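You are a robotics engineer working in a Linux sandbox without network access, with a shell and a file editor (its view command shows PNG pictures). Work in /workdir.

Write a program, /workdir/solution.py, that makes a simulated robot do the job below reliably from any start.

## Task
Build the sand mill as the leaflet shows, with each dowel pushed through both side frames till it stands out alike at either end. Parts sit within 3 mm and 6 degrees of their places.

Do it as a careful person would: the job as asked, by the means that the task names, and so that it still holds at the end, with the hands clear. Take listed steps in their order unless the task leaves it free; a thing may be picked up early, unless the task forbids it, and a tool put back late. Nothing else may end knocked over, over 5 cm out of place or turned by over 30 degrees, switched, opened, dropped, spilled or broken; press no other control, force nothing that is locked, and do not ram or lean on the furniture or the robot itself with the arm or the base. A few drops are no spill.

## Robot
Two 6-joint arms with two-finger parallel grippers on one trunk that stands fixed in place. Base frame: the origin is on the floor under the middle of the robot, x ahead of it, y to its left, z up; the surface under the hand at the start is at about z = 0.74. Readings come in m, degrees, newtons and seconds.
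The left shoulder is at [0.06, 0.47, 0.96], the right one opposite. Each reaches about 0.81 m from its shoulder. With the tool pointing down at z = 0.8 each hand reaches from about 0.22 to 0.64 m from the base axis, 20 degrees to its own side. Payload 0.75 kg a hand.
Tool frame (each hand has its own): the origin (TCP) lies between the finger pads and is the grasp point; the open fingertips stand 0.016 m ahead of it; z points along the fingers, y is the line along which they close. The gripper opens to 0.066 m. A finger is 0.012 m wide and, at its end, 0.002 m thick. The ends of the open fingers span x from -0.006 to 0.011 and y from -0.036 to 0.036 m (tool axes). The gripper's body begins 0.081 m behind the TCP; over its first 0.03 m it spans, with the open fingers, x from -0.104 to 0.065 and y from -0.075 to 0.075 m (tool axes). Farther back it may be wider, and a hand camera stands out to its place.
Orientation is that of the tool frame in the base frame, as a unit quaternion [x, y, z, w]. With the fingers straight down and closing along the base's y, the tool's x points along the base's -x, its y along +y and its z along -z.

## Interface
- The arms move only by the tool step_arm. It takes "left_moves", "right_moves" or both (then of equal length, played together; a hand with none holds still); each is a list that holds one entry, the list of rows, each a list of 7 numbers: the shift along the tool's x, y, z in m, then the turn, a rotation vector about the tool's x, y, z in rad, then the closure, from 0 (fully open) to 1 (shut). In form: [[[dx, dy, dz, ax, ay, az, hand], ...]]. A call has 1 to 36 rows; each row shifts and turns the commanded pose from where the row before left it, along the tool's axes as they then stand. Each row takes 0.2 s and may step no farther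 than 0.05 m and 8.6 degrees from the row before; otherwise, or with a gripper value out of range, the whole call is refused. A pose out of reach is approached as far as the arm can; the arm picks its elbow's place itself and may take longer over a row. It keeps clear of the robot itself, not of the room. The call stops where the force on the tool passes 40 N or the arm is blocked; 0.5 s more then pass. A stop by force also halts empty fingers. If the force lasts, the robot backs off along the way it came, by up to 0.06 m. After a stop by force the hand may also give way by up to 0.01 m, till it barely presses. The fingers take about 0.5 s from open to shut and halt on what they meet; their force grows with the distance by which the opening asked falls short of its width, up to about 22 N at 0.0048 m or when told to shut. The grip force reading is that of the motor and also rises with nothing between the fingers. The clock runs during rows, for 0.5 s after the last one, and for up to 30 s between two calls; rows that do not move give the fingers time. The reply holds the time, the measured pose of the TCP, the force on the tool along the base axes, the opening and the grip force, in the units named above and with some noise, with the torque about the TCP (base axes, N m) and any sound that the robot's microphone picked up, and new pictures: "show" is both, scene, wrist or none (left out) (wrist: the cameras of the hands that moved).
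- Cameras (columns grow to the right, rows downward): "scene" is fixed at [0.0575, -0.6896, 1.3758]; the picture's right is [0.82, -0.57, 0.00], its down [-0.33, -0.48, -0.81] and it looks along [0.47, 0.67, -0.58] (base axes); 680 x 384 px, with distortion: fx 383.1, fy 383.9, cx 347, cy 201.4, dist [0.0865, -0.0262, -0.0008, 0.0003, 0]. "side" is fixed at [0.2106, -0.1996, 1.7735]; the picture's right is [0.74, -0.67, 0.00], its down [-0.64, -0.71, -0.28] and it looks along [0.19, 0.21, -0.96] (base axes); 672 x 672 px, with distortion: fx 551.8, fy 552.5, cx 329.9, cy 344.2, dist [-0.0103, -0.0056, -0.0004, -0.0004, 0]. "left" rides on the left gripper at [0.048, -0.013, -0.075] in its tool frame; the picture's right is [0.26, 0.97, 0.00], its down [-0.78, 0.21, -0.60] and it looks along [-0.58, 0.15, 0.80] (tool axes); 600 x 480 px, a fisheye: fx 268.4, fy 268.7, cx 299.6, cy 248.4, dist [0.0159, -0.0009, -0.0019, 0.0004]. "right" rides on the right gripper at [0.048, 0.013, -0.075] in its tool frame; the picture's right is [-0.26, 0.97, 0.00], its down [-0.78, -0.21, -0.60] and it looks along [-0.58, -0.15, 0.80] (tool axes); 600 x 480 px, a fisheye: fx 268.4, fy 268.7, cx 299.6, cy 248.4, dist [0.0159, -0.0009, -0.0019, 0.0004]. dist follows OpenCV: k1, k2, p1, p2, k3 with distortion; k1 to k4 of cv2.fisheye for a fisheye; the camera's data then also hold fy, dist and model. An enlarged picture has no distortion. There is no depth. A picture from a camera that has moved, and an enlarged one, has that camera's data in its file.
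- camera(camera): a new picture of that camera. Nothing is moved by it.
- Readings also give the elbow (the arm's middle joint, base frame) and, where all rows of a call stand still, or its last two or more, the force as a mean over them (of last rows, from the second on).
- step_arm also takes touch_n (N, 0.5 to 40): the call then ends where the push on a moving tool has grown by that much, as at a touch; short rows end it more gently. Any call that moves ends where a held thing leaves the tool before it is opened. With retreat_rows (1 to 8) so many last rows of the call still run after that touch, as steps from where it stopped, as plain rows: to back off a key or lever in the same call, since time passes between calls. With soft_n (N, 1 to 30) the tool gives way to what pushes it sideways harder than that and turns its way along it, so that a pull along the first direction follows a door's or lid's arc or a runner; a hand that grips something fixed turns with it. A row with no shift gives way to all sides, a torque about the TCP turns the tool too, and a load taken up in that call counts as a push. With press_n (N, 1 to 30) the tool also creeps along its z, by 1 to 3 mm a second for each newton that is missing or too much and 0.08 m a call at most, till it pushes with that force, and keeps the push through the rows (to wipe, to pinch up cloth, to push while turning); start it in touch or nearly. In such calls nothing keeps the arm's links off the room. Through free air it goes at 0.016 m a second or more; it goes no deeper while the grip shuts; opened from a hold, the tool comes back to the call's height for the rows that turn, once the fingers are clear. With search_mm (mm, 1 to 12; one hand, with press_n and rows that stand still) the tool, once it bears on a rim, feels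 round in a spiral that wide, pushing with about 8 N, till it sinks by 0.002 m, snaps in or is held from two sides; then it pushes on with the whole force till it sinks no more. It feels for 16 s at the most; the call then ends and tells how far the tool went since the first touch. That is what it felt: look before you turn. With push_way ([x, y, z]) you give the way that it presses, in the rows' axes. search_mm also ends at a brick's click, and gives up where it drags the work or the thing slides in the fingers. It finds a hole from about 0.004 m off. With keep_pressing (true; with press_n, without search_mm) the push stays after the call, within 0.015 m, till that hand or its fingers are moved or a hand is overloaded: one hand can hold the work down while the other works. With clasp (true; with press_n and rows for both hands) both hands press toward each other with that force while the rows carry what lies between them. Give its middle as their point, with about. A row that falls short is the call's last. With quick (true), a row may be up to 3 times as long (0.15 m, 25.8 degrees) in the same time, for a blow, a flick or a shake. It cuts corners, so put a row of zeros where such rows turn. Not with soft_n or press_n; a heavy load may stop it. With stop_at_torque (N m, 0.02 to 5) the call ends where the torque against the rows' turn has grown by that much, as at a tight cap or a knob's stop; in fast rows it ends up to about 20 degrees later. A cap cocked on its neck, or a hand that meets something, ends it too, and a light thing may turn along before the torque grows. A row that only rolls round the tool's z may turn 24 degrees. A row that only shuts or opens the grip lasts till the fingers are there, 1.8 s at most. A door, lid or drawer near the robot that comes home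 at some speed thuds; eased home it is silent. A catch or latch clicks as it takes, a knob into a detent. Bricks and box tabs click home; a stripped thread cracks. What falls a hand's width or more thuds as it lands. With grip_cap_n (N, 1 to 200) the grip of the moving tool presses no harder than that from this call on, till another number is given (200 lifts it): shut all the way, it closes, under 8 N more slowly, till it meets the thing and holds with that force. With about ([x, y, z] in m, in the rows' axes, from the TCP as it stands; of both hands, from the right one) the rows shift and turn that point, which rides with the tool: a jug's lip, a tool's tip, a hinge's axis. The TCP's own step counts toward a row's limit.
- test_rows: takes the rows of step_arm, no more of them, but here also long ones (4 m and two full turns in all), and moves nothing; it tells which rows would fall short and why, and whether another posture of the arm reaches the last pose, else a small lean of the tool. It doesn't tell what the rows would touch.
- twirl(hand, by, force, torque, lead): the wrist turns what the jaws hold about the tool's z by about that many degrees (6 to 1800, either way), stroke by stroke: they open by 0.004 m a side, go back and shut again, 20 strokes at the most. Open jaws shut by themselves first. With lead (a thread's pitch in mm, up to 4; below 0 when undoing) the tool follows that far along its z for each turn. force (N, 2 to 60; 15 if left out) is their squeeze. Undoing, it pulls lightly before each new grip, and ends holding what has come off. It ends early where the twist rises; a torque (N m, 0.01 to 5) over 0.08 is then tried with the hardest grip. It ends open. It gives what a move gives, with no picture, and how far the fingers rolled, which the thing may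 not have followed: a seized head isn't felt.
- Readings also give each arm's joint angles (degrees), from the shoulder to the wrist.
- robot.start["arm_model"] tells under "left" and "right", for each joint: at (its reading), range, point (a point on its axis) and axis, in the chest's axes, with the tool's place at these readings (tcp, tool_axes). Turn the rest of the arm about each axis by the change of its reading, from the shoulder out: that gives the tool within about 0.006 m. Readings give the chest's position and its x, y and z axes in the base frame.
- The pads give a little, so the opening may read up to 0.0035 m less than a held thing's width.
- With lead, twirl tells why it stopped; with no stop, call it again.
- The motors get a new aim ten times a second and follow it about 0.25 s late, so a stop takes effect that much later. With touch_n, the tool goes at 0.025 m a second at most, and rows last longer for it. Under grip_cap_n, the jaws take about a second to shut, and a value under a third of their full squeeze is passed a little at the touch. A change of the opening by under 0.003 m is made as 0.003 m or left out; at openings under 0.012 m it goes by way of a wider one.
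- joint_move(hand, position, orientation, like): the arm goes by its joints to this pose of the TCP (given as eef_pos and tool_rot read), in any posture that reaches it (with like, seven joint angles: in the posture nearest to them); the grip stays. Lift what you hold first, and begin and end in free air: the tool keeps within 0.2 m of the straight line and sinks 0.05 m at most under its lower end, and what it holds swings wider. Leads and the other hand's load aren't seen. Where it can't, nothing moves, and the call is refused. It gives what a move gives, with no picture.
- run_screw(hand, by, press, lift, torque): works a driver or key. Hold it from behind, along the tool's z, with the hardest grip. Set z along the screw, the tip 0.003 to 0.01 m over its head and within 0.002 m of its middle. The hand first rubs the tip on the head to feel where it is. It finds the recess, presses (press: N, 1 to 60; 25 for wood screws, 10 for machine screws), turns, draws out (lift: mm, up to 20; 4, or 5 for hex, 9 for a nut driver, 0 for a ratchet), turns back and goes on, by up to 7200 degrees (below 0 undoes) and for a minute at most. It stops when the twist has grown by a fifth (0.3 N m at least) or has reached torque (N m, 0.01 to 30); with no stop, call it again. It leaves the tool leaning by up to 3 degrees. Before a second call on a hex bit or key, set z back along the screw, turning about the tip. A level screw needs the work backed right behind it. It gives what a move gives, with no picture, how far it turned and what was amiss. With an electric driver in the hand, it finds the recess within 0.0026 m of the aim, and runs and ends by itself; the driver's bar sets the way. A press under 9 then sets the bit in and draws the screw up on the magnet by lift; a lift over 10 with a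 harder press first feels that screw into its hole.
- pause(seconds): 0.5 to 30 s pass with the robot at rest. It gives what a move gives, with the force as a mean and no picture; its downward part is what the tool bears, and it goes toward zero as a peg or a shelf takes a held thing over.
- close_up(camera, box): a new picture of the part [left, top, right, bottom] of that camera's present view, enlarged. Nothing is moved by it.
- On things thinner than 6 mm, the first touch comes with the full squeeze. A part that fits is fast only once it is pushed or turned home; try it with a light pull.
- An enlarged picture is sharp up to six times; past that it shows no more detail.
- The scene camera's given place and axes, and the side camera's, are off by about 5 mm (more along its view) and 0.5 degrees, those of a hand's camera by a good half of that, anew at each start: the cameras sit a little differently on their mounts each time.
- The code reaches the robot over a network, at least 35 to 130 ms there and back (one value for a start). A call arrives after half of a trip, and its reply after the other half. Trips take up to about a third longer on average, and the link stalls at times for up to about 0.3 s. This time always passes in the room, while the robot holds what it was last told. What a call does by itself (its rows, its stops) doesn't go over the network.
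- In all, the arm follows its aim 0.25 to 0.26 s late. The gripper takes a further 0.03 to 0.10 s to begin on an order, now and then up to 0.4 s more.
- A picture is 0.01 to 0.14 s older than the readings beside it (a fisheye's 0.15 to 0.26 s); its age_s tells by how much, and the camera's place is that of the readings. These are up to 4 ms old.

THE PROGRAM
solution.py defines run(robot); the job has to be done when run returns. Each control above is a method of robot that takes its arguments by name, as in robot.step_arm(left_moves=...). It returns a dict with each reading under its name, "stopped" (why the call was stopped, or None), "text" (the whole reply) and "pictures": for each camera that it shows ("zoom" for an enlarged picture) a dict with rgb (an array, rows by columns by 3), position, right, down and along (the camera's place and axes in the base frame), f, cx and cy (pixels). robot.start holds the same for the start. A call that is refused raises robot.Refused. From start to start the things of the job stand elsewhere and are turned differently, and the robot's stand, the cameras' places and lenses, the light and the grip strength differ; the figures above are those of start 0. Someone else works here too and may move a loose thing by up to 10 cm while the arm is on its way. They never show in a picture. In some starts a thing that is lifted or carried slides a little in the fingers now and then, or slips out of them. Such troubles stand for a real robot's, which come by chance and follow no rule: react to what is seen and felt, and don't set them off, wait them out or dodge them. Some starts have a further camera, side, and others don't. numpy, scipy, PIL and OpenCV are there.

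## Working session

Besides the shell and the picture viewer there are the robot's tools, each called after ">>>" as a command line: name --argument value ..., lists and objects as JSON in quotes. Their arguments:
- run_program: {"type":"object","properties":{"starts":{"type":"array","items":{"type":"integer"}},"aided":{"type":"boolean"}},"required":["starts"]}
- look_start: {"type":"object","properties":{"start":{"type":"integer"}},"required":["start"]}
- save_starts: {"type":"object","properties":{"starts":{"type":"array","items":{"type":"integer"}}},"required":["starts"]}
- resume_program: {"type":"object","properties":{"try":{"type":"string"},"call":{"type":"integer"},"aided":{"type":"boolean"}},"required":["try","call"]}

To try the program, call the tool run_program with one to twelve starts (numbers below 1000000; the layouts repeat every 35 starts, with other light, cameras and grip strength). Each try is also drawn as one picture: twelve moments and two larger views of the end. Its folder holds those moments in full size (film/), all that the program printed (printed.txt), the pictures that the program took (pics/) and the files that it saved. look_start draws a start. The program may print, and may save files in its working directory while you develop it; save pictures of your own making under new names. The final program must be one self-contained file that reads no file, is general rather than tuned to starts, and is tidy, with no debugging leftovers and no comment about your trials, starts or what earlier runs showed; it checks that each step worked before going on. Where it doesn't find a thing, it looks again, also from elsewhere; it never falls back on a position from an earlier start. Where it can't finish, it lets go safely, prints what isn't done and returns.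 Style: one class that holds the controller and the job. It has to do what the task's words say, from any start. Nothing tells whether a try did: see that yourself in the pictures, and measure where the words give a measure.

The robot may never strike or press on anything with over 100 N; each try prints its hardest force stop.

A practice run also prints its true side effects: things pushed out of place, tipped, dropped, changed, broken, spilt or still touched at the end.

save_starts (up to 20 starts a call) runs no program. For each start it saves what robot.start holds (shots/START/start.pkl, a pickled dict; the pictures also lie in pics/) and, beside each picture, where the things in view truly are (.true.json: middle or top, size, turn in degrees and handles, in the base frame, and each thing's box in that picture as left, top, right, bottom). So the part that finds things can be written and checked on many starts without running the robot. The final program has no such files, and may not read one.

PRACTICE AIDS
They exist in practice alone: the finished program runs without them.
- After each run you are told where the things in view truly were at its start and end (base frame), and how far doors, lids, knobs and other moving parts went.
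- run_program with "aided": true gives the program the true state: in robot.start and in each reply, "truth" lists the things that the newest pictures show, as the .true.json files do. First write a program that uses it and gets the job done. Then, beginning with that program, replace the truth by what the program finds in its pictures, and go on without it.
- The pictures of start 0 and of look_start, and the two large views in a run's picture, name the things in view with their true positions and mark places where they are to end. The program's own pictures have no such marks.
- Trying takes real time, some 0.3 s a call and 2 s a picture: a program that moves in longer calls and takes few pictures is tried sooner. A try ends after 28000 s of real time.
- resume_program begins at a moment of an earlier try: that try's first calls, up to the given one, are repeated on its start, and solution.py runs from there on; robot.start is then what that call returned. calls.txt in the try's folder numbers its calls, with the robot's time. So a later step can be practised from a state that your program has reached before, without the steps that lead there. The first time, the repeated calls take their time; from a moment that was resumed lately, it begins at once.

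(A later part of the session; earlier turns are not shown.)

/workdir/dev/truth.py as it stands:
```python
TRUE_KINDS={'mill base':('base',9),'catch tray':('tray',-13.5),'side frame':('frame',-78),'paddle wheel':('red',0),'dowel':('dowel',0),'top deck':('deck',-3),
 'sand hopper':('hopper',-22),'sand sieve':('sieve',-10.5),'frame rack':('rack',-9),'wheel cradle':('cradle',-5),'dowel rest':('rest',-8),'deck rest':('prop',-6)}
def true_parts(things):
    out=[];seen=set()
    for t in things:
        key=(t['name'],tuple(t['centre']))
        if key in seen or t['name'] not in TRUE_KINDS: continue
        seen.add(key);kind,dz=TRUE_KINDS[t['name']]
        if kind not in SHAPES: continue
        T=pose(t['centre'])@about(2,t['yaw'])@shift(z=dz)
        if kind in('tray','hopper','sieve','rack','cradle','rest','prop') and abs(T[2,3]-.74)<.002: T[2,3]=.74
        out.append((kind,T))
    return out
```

```bash
cd /workdir && wc -l src/*.py dev/*.py && cat dev/harness.py && cat dev/build.py && cat dev/x_job.py
```

```text
    85 src/a_head.py
   222 src/b_shapes.py
   280 src/c_vision.py
   147 src/c_vision2.py
   175 src/d_arm.py
    72 src/d_holds.py
   233 src/e_core.py
   117 src/f_sight.py
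   166 src/f_sight2.py
   123 src/g_plan.py
   170 src/h_handle.py
    82 src/h_site.py
   408 src/i_job.py
   122 src/k_run.py
     6 dev/build.py
   105 dev/cal.py
    16 dev/fit0.py
   101 dev/harness.py
   101 dev/kin.py
    35 dev/lib.py
    15 dev/mont.py
    14 dev/ortho.py
    15 dev/show.py
     9 dev/sub.py
    13 dev/truth.py
    25 dev/x_cal.py
    31 dev/x_job.py
    18 dev/x_servo.py
    24 dev/x_survey.py
    29 dev/x_t.py
  2959 total
import pickle, os, sys, time, json, traceback
sys.path[:0]=['/workdir','/workdir/dev']
exec(open('/workdir/dev/truth.py').read())
np.set_printoptions(precision=2,suppress=True,linewidth=200)
def mmdeg(T): return np.round(log(T)/np.r_[[MM]*3,[DEG]*3],1)
class Spy:
    def __init__(s,r): s.r=r;s.start=r.start;s.Refused=r.Refused;s.n=0;s.pic=0;s.t=0;s.truth=[]
    known=[]
    def dog(s,truth):
        for x in truth:
            same=[y for y in s.known if y['name']==x['name']];d=[np.abs(np.subtract(x['centre'],y['centre'])).max() for y in same]
            if x['name'] in('leaflet',) or x['centre'][2]>0.95 or (d and min(d)<0.0025): continue
            if WATCH and d and min(d)<0.02: s.known.remove(same[int(np.argmin(d))]);say('  MOVED',x['name'],same[int(np.argmin(d))]['centre'],'->',x['centre'],x.get('tilt'))
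            s.known.append(x)
    def __getattr__(s,k):
        f=getattr(s.r,k)
        def g(**a):
            s.n+=1;out=f(**a);s.t=out.get('t',s.t)
            if out.get('pictures'): s.pic+=1;s.truth=out.get('truth',[])
            if k=='step_arm' and WATCH: s.dog(s.r.camera(camera='scene').get('truth') or [])
            else: s.dog(out.get('truth') or [])
            if k in('step_arm','joint_move'):
                extra=[l for l in out['text'].split('\n') if not l.startswith(('t:','left_','right_','chest','truth','left joints','right joints')) and l.strip()]
                if extra or out['stopped']: say('  TEXT',out['stopped'],' | '.join(extra)[:300])
            return out
        return g
WATCH=os.path.exists('/workdir/tmp/watch')
LOG=open('log.txt','w');SPY=None;MATCHES=[]
def say(*a):
    print(f'[{SPY.n} {SPY.t:.0f}s]',*a,file=LOG,flush=True)
def wrap(name,after=None):
    f=getattr(SandMill,name)
    def g(self,*a,**k):
        say(name,*[x for x in a if isinstance(x,(str,int,np.integer,list))and len(str(x))<60]);t=time.process_time()
        out=f(self,*a,**k)
        if after: after(self,out,*a,**k)
        return out
    setattr(SandMill,name,g)
def state(self,out,hand,*a,**k):
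    say('   ->',hand,'tcp',self.place(hand)[:3,3]/MM,'open %.1f'%self.opening[hand],'F',self.reply[hand+'_ft_force'],'grip',self.reply[hand+'_finger_force'])
for _n in('go','watch','pick','check_hold','let_go','hand_over','fetch','line_up','push_home','nudge','brace','settle','examine','move','seat','axle','pin'): wrap(_n)
for _n in('grip','press','limit_grip'): wrap(_n,state)
_trim=SandMill.trim
def trim(self,hand,T,*a,**k):
    d=mmdeg(inv(T)@self.place(hand));_trim(self,hand,T,*a,**k);say('  trim',hand,d,'->',mmdeg(inv(T)@self.place(hand)))
SandMill.trim=trim
_match=SandMill.match
def match(self,picture,name):
    cam=picture['hand']+' camera';guess=inv(self.place(cam))@self.place(name);doubt=self.doubt(name,cam)+MODEL_ERROR
    screens=self.screens(picture['hand'],self.place(cam),but=[name])
    jolt=self.jolt(name);out=_match(self,picture,name);f=self.last_fit
    key=(SPY.pic,)
    if not os.path.exists(f'p{SPY.pic}.pkl'): pickle.dump({k:v for k,v in picture.items() if k!='tone'}|{'table':self.table_tone[picture['hand']]},open(f'p{SPY.pic}.pkl','wb'))
    MATCHES.append(dict(pic=SPY.pic,name=name,kind=self.kind[name],guess=guess,doubt=doubt,jolt=jolt,out=out,pose=f and f['pose'],
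        screens=[(next(k for k,v in FORMS.items() if v['solids'] is s),T,m) for s,T,m in screens]))
    say(f"  m{len(MATCHES)-1} p{SPY.pic} {picture['hand'][0]}{'' if picture.get('model')=='fisheye' else 'z'} {name}: {out}",*([f"{'WIDE' if f.get('jolted') else ''} sh {f['share']:.2f}/{f['weakest']:.2f} n {f['count']} sur {f.get('surprise',0):.0f}",mmdeg(inv(guess)@f['pose'])] if f else []))
    return out
SandMill.match=match
FORMS=dict(SHAPES,f1=FINGERS[1],f2=FINGERS[-1],pl=PALMS['left'],pr=PALMS['right'],link=LINK)
SERVO=[]
_send=SandMill.send
def send(self,aims,**k):
    before=dict(self.q);_send(self,aims,**k)
    for h,p in aims.items(): SERVO.append(dict(n=SPY.n,hand=h,q0=before[h],q1=self.q[h],aims=backward(p),load=self.held(h),by=[f.name for f in traceback.extract_stack() if f.name in('trim','line','go','press','set_opening','send','play')][0]))
SandMill.send=send
def save(m,tag):
    pickle.dump(({k:v for k,v in m.__dict__.items() if k not in('robot','last_fit','fitted')},SPY.n,tag),open(f'state_{tag}.pkl','wb'));print('saved',tag,'call',SPY.n,'t',SPY.t);say('SAVED',tag)
def start_number(): return int(os.getcwd().split('start')[-1].split('_')[0])
def begin(robot):
    global SPY
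    SPY=Spy(robot);SPY.dog(robot.start.get('truth') or [])
    if robot.start['t']>0:
        d,SPY.n,tag=pickle.load(open(open('/workdir/tmp/resume.txt').read().strip(),'rb'))
        m=SandMill.__new__(SandMill);m.__dict__.update(d);m.robot=SPY;m.take(robot.start)
        return m,tag
    return SandMill(SPY),None
def steps(m,tag,todo):
    names=[n for n,_ in todo]
    try:
        for n,f in todo[names.index(tag)+1 if tag else 0:]:
            f();save(m,n)
    except Exception as e:
        print('FAILED',repr(e));say(traceback.format_exc())
    pickle.dump(MATCHES,open('matches.pkl','wb'));pickle.dump(SERVO,open('servo.pkl','wb'))
def truth_init(m):
    import tools_layout
    d=os.getcwd();os.chdir('/workdir');P=true_parts(tools_layout.things(int(d.split('start')[-1].split('_')[0])%35));os.chdir(d);n={}
    for kind,T in P:
        n[kind]=n.get(kind,0)+1
        m.add(kind+(f' {n[kind]}' if kind in('frame','dowel','red') else ''),None,T,spread((1,1,.3),(.3,.3,1)),kind)

def status(m):
    B=inv(m.place('base'));out=[]
    for n,k in m.kind.items():
        if m.carried_by(m.parent[n],'base'):
            T=B@m.place(n);out.append(f"{n} {np.round(T[:3,3]/MM,1)}"+(f" lean {-np.degrees(T[1,2]):.1f}" if k=='frame' else ''))
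    say('STATUS',*out)
    t=m.robot.camera(camera='scene').get('truth') or [];b=[x for x in t if x['name']=='mill base']
    if b:
        Bt=inv(pose(b[0]['centre'])@about(2,b[0]['yaw'])@shift(z=9))
        say('TRUTH',*[f"{x['name'][-5:]} {np.round(apply(Bt,x['centre'])/MM)}"+(f" t{x['tilt']}" if 'frame' in x['name'] else '') for x in t if x is not b[0] and 'tray' not in x['name'] and np.abs(apply(Bt,x['centre'])[:2]).max()<.08])
"""build.py [extra dev file]: concatenates src/*.py (and an experiment that overrides run) into solution.py"""
import sys,glob
s=''.join(open(f).read() for f in sorted(glob.glob('/workdir/src/*.py')))
for f in sys.argv[1:]: s+='\n\n'+open(f).read()
open('/workdir/solution.py','w').write(s)
compile(s,'solution.py','exec');print(len(s.splitlines()),'lines')
exec(open('/workdir/dev/harness.py').read())
def run(robot):
    m,tag=begin(robot)
    def init():
        truth_init(m)
        for h in HANDS: m.go(h,m.parked(h))
        for h in HANDS:
            m.watch(h,m.place('base')[:3,3],['base']);m.look(h,'base',close=True);m.go(h,m.parked(h))
        m.frames=['frame 1','frame 2']
    def wheels():
        for n in('red 1','red 2'):
            h='right';m.watch(h,m.place(n)[:3,3],[n]);p=m.develop(h,m.robot.camera(camera=h)['pictures'][h]);R=[]
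            for k in('red','yellow'):
                for a in(0,15,30):
                    f=fit(p,SHAPES[k],inv(m.place(h+' camera'))@m.place(n)@about(1,a),spread(2,(1,8,1)));R.append((f['share'],k,a,f['pose']))
            _,k,a,T=max(R,key=lambda r:r[0]);del m.kind[n];m.add(k,None,m.place(h+' camera')@T,spread(2,3),k);m.look(h,k,close=True)
    B=lambda T:(lambda:m.place('base')@T)
    if start_number()%35!=3:
        return steps(m,tag,[('init',init),('base',lambda:m.move('base',shift(420,-30,758)@about(2,[0,180])))])
    steps(m,tag,[('init',init),('wheels',wheels),
      ('yellow',lambda:m.move('yellow',shift(560,-175,768)@about(2,np.arange(0,180,20)))),
      ('f1',lambda:m.seat('frame 2',B(shift(y=25)),11,['base'],'base')),
      ('f2',lambda:m.seat('frame 1',B(shift(y=-25)),11,['base'],'base')),
      ('a1',lambda:m.axle('yellow','dowel 1','low axle','right')),
      ('a2',lambda:m.axle('red','dowel 2','high axle','right')),
      ('deck',lambda:m.seat('deck',lambda:m.across_frames(0,140),27,m.frames,'base')),
      ('p1',lambda:m.pin('dowel 3','low pin')),
      ('p2',lambda:m.pin('dowel 4','high pin')),
      ('hopper',lambda:m.seat('hopper',lambda:m.place('deck')@shift(-14,0,-6),12,['deck'],'deck')),
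      ('sieve',lambda:m.seat('sieve',lambda:m.place('hopper')@shift(z=37),7,['deck','hopper'],'hopper')),
      ])
```

```bash
cd /workdir && cat src/a_head.py src/b_shapes.py
```

```text
"""Builds the sand mill with two arms and their hand cameras.

Pictures are matched against models of the parts. One Kalman filter keeps the poses of all parts
together with the errors of both arms, so that each picture also calibrates the arm that took it.
"""
import cv2
import numpy as np
from scipy.sparse.csgraph import dijkstra
from scipy.spatial import ConvexHull
from scipy.spatial.transform import Rotation

cv2.setNumThreads(1)
MM = 1e-3
DEG = np.pi / 180
X, Y, Z = np.eye(3)
TABLE_TOP = 0.74


# ---------------------------------------------------------------- rigid motions
# Poses are 4 x 4 matrices; most of these functions also take stacks of them.

def spin(axis, angle):
    """The turn about axis 0, 1 or 2."""
    turn = np.zeros(np.shape(angle) + (3, 3))
    a, b = (axis + 1) % 3, (axis + 2) % 3
    turn[..., axis, axis] = 1
    turn[..., a, a] = turn[..., b, b] = np.cos(angle)
    turn[..., b, a] = np.sin(angle)
    turn[..., a, b] = -turn[..., b, a]
    return turn


def pose(place=(0, 0, 0), turn=np.eye(3)):
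    T = np.zeros(np.broadcast_shapes(np.shape(place)[:-1], turn.shape[:-2]) + (4, 4))
    T[..., :3, :3], T[..., :3, 3], T[..., 3, 3] = turn, place, 1
    return T


def shift(x=0, y=0, z=0):
    """A pure shift, given in millimetres."""
    return pose(np.stack(np.broadcast_arrays(x, y, z), -1) * MM)


def about(axis, degrees):
    return pose(turn=spin(axis, np.asarray(degrees) * DEG))


def inv(T):
    back = np.swapaxes(T[..., :3, :3], -1, -2)
    return pose(-(back @ T[..., :3, 3:])[..., 0], back)


def apply(T, points):
    moved = np.asarray(points) @ np.swapaxes(T[..., :3, :3], -1, -2)
    return moved + (T[..., :3, 3] if np.ndim(points) == 1 else T[..., None, :3, 3])


def exp(step):
    """The pose of a six-vector of shift and rotation vector."""
    return pose(step[..., :3], Rotation.from_rotvec(step[..., 3:]).as_matrix())


def log(T):
    return np.concatenate([T[..., :3, 3], Rotation.from_matrix(T[..., :3, :3]).as_rotvec()], -1)


def adjoint(T):
    """Maps a small motion given in T's own axes to the axes that T is given in."""
    A = np.zeros((6, 6))
    A[:3, :3] = A[3:, 3:] = T[:3, :3]
    A[:3, 3:] = np.cross(T[:3, 3], T[:3, :3].T).T
    return A


def norm(v):
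    return np.sqrt(np.einsum("...i,...i", v, v))


def unit(v):
    return v / np.maximum(norm(v), 1e-12)[..., None]


def spread(mm, degrees):
    """A six-by-six covariance from deviations of place and turn (one value or three each)."""
    return np.diag(np.r_[np.broadcast_to(mm, 3) * MM, np.broadcast_to(degrees, 3) * DEG] ** 2)


# ---------------------------------------------------------------- shapes of the parts
# Drawn in millimetres. A shape has samples of its edges (place, direction, and for each of the
# two faces that meet there its normal, width and material), cones for outlines that depend on
# the view, and convex solids for hiding and for clearance.

TABLE, TEAL, WOOD, BROWN, BLUE, YELLOW, RED, ORANGE, GREEN, WHITE, BEECH, END_GRAIN = range(12)
UPRIGHT = about(0, 90)


def edge_rows(points, along, face_a, face_b):
    columns = [points, along]
    for normal, width, material in (face_a, face_b):
        columns += [normal, [width], [material]]
    return np.hstack([np.broadcast_to(c, (len(points), np.shape(c)[-1])) for c in columns])


def straight_edge(a, b, face_a, face_b, gap=3.0):
    a, b = np.array(a, float), np.array(b, float)
    count = max(1, round(np.linalg.norm(b - a) / gap))
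    share = (np.arange(count)[:, None] + 1) / (count + 1)
    return edge_rows(a + share * (b - a), unit(b - a), face_a, face_b)


def round_edge(centre, radius, face_a, face_b, count=24):
    """A circle about z; each face's normal is given as (outward, upward)."""
    angle = (np.arange(count) + 0.5) * 2 * np.pi / count
    out = np.c_[np.cos(angle), np.sin(angle), 0 * angle]
    faces = [(unit(out * n[0] + Z * n[1]), w, m) for n, w, m in (face_a, face_b)]
    return edge_rows(centre + radius * out, np.cross(Z, out), *faces)


def cut_edges(path, levels, depth, face, side, width=10, gap=3.0):
    """Edges of a flat part along a path that has the material on its left; levels: (z, facing)."""
    rows = []
    for a, b in zip(path, path[1:]):
        out = unit(np.array([b[1] - a[1], a[0] - b[0], 0.0]))
        for z, facing in levels:
            rows.append(straight_edge((*a, z), (*b, z), (Z * facing, width, face), (out, depth, side), gap))
    return rows


def outline(x0, x1, y0, y1, radius=0):
    if not radius:
        return [(x0, y0), (x1, y0), (x1, y1), (x0, y1), (x0, y0)]
    corners = [(x1 - radius, y0 + radius), (x1 - radius, y1 - radius),
               (x0 + radius, y1 - radius), (x0 + radius, y0 + radius)]
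    path = [(x + radius * np.cos(a), y + radius * np.sin(a))
            for k, (x, y) in enumerate(corners) for a in (90 * k + np.arange(-90, 1, 30)) * DEG]
    return path + path[:1]


def window(x0, x1, y0, y1):
    return outline(x0, x1, y0, y1)[::-1]


def block(x0, x1, y0, y1, z0, z1):
    return np.array([(x, y, z) for x in (x0, x1) for y in (y0, y1) for z in (z0, z1)], float)


def turned(*profile, sides=12):
    return np.array([(r * np.cos(a), r * np.sin(a), z)
                     for r, z in profile for a in np.arange(sides) * 2 * np.pi / sides])


def solid(corners):
    """A convex body in metres, as its corners, its planes and a ball around it."""
    planes = np.unique(ConvexHull(corners).equations.round(7), axis=0)
    middle = (corners.min(0) + corners.max(0)) / 2
    return {"corners": corners, "planes": planes, "middle": middle,
            "radius": np.linalg.norm(corners - middle, axis=1).max()}


def shape(rows, solids, cones=(), stand=np.eye(4), bulk=None, rounded=False):
    """Bulk is what others have to keep clear of: one box or cylinder around each of these bodies."""
    edges = np.vstack(rows) if rows else np.zeros((0, 16))
    for first in (0, 3, 6, 11):
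        edges[:, first:first + 3] = edges[:, first:first + 3] @ stand[:3, :3].T
    edges[:, [0, 1, 2, 9, 14]] *= MM
    middles, sizes, points = [], [], []
    for corners in bulk or solids:
        middle, half = (corners.max(0) + corners.min(0)) / 2, np.ptp(corners, axis=0) / 2
        grid = np.stack(np.meshgrid(*[np.linspace(-1, 1, 2 + int(h / 11)) for h in half]), -1).reshape(-1, 3)
        grid = grid[np.abs(grid).max(1) == 1]
        if rounded:
            grid[:, :2] = unit(grid[:, :2]) * np.abs(grid[:, :2]).max(1, keepdims=True)
        middles.append(middle)
        sizes.append([*half, half[0] * rounded])
        points.append(middle + grid * half)
    return {"edges": edges, "cones": cones, "turned": rounded, "stand": stand,
            "solids": [solid(apply(stand, s) * MM) for s in solids],
            "boxes": stand @ pose(np.array(middles) * MM), "sizes": np.array(sizes) * MM,
            "points": apply(stand, np.vstack(points) * MM)}


def base_shape():
    rim = outline(-102, 102, -56, 56, 10)
    rows = cut_edges(rim, [(0, 1)], 18, TEAL, BROWN, gap=5) + cut_edges(rim, [(-18, -1)], 18, WOOD, BROWN, gap=10)
    rows += cut_edges(window(-54.6, 54.6, -19.6, 19.6), [(0, 1)], 12, TEAL, BROWN, gap=4)
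    for x in (-74, 74):
        for y in (-25, 25):
            rows += cut_edges(window(x - 12.15, x + 12.15, y - 3.15, y + 3.15), [(0, 1)], 6, TEAL, BROWN)
    walls = [(-100, 100, 19.6, 55), (-100, 100, -55, -19.6), (54.6, 101, -50, 50), (-101, -54.6, -50, 50)]
    return shape(rows, [block(*w, -18, 0) for w in walls] + [block(-55, 55, -20, 20, -18, -12)])


def tray_shape():
    rim = outline(-54, 54, -19, 19)
    rows = cut_edges(rim, [(26.5, 1)], 26, WHITE, WHITE, width=2.5) + cut_edges(rim, [(1, -1)], 26, WHITE, WHITE, gap=6)
    rows += cut_edges(window(-51.4, 51.4, -16.4, 16.4), [(26.5, 1)], 24, WHITE, WHITE, width=2.5, gap=5)
    rows += [straight_edge((x, y, 0), (x, y, 27), (X * np.sign(x), 30, WHITE), (Y * np.sign(y), 30, WHITE))
             for x, y in rim[:4]]
    walls = [(-54, 54, 16.5, 19), (-54, 54, -19, -16.5), (51.5, 54, -19, 19), (-54, -51.5, -19, 19)]
    return shape(rows, [block(*w, 0, 27) for w in walls] + [block(-54, 54, -19, 19, 0, 2.5)])


def frame_shape():
    paths = [[(-86, 161), (-86, 140), (-90, 140), (-90, 0), (-86, 0), (-86, -6)],
             [(-62, -6), (-62, 0), (62, 0), (62, -6)],
             [(86, -6), (86, 0), (90, 0), (90, 140), (86, 140), (86, 161)],
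             [(62, 161), (62, 140), (58, 140), (58, 66), (-2, 66), (-2, 106), (-58, 106),
              (-58, 140), (-62, 140), (-62, 161)],
             window(-58, 58, 16, 36), window(-58, -14, 48, 76)]
    rows = [r for path in paths for r in cut_edges(path, [(3, 1), (-3, -1)], 6, WOOD, BROWN, gap=4)]
    solids = [block(-58, 58, 0, 16, -3, 3), block(-58, 58, 36, 48, -3, 3), block(-14, 58, 48, 66, -3, 3),
              block(-14, -2, 66, 76, -3, 3), block(-58, -2, 76, 106, -3, 3)]
    for x, height in HOLES.values():
        rows += [round_edge((x, height, 3 * s), 5.15, ((0, s), 6, WOOD), ((-1, 0), 6, BROWN), 16) for s in (1, -1)]
    for x in (-74, 74):
        solids += [block(x - 16, x + 16, 0, 140, -3, 3),
                   np.vstack([block(x - 12, x + 12, -6, 161, -3, 3), block(x - 9, x + 9, -11, 167, -1, 1)])]
        for end, up in ((167.2, 1), (-11.5, -1)):
            rows += [straight_edge((x - 9, end, s), (x + 9, end, s), (unit(Z * 3 * s + Y * up), 6, WOOD),
                                   (Y * up, 2, WOOD)) for s in (1, -1)]
    return shape(rows, solids, stand=UPRIGHT)


def deck_shape():
    pad = outline(54, 94, -36, 36, 5)
    half = [(54, -27)] + pad[12:16] + pad[:12] + [(54, 27), (-54, 27)]
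    rows = []
    for s in (1, -1):
        path = [(s * x, s * y) for x, y in half]
        rows += cut_edges(path, [(6, 1)], 6, BLUE, BROWN, gap=4) + cut_edges(path, [(0, -1)], 6, WOOD, BROWN, gap=8)
        for y in (-25, 25):
            rows += cut_edges(window(74 * s - 12.2, 74 * s + 12.2, y - 3.2, y + 3.2), [(6, 1)], 6, BLUE, BROWN, 7)
    rows.append(round_edge((-14, 0, 6), 17.2, ((0, 1), 9, BLUE), ((-1, 0), 6, BROWN), 32))
    pieces = [(-55, 55, 17, 27), (-55, 55, -27, -17), (-55, -29, -17, 17), (1, 55, -17, 17), (55, 93, -35, 35), (-93, -55, -35, 35)]
    return shape(rows, [block(*piece, 0, 6) for piece in pieces])


def turned_shape(profile, rims, material, solids, stand=np.eye(4), rows=(), bulk=None):
    """A part turned about z. The profile (radius, height) runs up its outside and down its inside."""
    materials = np.broadcast_to(material, len(profile) - 1)
    faces = [((z1 - z0, r0 - r1), np.hypot(r1 - r0, z1 - z0) + 8 * (r0 != r1 and z0 != z1), m)
             for (r0, z0), (r1, z1), m in zip(profile, profile[1:], materials)]
    rows = list(rows) + [round_edge((0, 0, profile[k][1]), profile[k][0], faces[k - 1], faces[k],
                                    max(20, int(1.6 * profile[k][0]))) for k in rims]
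    cones = [(*a, *b, m) for a, b, m in zip(profile, profile[1:], materials) if b[1] > a[1] + 2]
    return shape(rows, solids, cones, stand, bulk, rounded=True)


def dowel_shape():
    profile = [(0, -48), (3.4, -48), (5, -45.4), (5, 45.4), (3.4, 48), (0, 48)]
    materials = [END_GRAIN, END_GRAIN, BEECH, END_GRAIN, END_GRAIN]
    return turned_shape(profile, (1, 2, 3, 4), materials, [turned(*profile[1:5], sides=8)], UPRIGHT)


def hopper_shape():
    profile = [(0, 0), (16, 0), (17, 2), (17, 12), (20, 12), (27, 28), (27, 44), (24, 44), (24, 28)]
    return turned_shape(profile, (1, 6, 7), ORANGE, [turned(*profile[1:4]), turned(*profile[4:7], sides=16)])


def sieve_shape():
    profile = [(0, 0), (22.1, 0), (23.7, 2.5), (23.7, 7), (27, 7), (27, 21), (24, 21), (24, 9)]
    return turned_shape(profile, (1, 4, 5, 6), GREEN, [turned(*profile[1:4]), turned(*profile[4:6], sides=16)])


def wheel_shape(colour):
    """Eight paddles on a hub. The clear discs beside them hardly show in a picture."""
    rows, hub = [], turned((10, -20), (10, 20), sides=8)
    solids = [hub]
    for k in range(8):
        out, across = spin(2, 45 * k * DEG)[:, :2].T
        for s in (1, -1):
            flank, tip = (across * s, 15, colour), (out, 2, colour)
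            inner, outer = 13 * out + 1.1 * s * across, 27.7 * out + 1.1 * s * across
            rows.append(straight_edge(outer - 17 * Z, outer + 17 * Z, flank, tip, 4))
            rows += [straight_edge(inner + 17 * e * Z, outer + 17 * e * Z, flank, (e * Z, 2, colour), 4) for e in (1, -1)]
        solids.append(block(0, 27.7, -1.1, 1.1, -17, 17) @ spin(2, 45 * k * DEG).T)
    profile = [(5.5, -18), (7, -20), (10, -20), (10, 20), (7, 20), (5.5, 18)]
    wheel = turned_shape(profile, (1, 2, 3, 4), colour, solids, UPRIGHT, rows, [hub, turned((28, -19), (28, 19))])
    return dict(wheel, pane=np.array([17, 2, 28]) * MM)


def board_shape(length, width, thick, radius, height):
    rim = outline(-length / 2, length / 2, -width / 2, width / 2, radius)
    rows = cut_edges(rim, [(thick, 1), (0, -1)], thick, WOOD, BROWN, gap=6)
    return shape(rows, [block(1 - length / 2, length / 2 - 1, 1 - width / 2, width / 2 - 1, 0, thick)],
                 bulk=[block(-length / 2, length / 2, -width / 2, width / 2, 0, height)])


def rest_shape():
    """The dowels' rest: a board between two notched rails."""
    rails = [(-90, 90, 25, 31), (-90, 90, -31, -25)]
    return shape([], [block(-88, 88, -25, 25, 0, 4)] + [block(*rail, 0, 9) for rail in rails],
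                 bulk=[block(-88, 88, -25, 25, 0, 4)] + [block(*rail, 0, 16) for rail in rails])


def leaflet_shape():
    rows = cut_edges(outline(0, 350, -206.5, 206.5), [(0, 1)], 1, WHITE, WHITE, width=20, gap=12)
    return shape(rows, [block(0, 350, -206, 206, -30, 0)], stand=about(1, -43))


WHEELS = ("yellow", "red")
HOLES = {"low axle": (24, 54), "high axle": (-26, 94), "low pin": (74, 151.8), "high pin": (-74, 151.8)}
SHAPES = {"base": base_shape(), "tray": tray_shape(), "frame": frame_shape(), "deck": deck_shape(),
          "dowel": dowel_shape(), "hopper": hopper_shape(), "sieve": sieve_shape(),
          "yellow": wheel_shape(YELLOW), "red": wheel_shape(RED), "rack": board_shape(196, 96, 18, 8, 18),
          "cradle": board_shape(160, 60, 4, 5, 10), "rest": rest_shape(), "leaflet": leaflet_shape(),
          "prop": shape([], [block(-60, 60, -25, 25, 0, 11)])}
```

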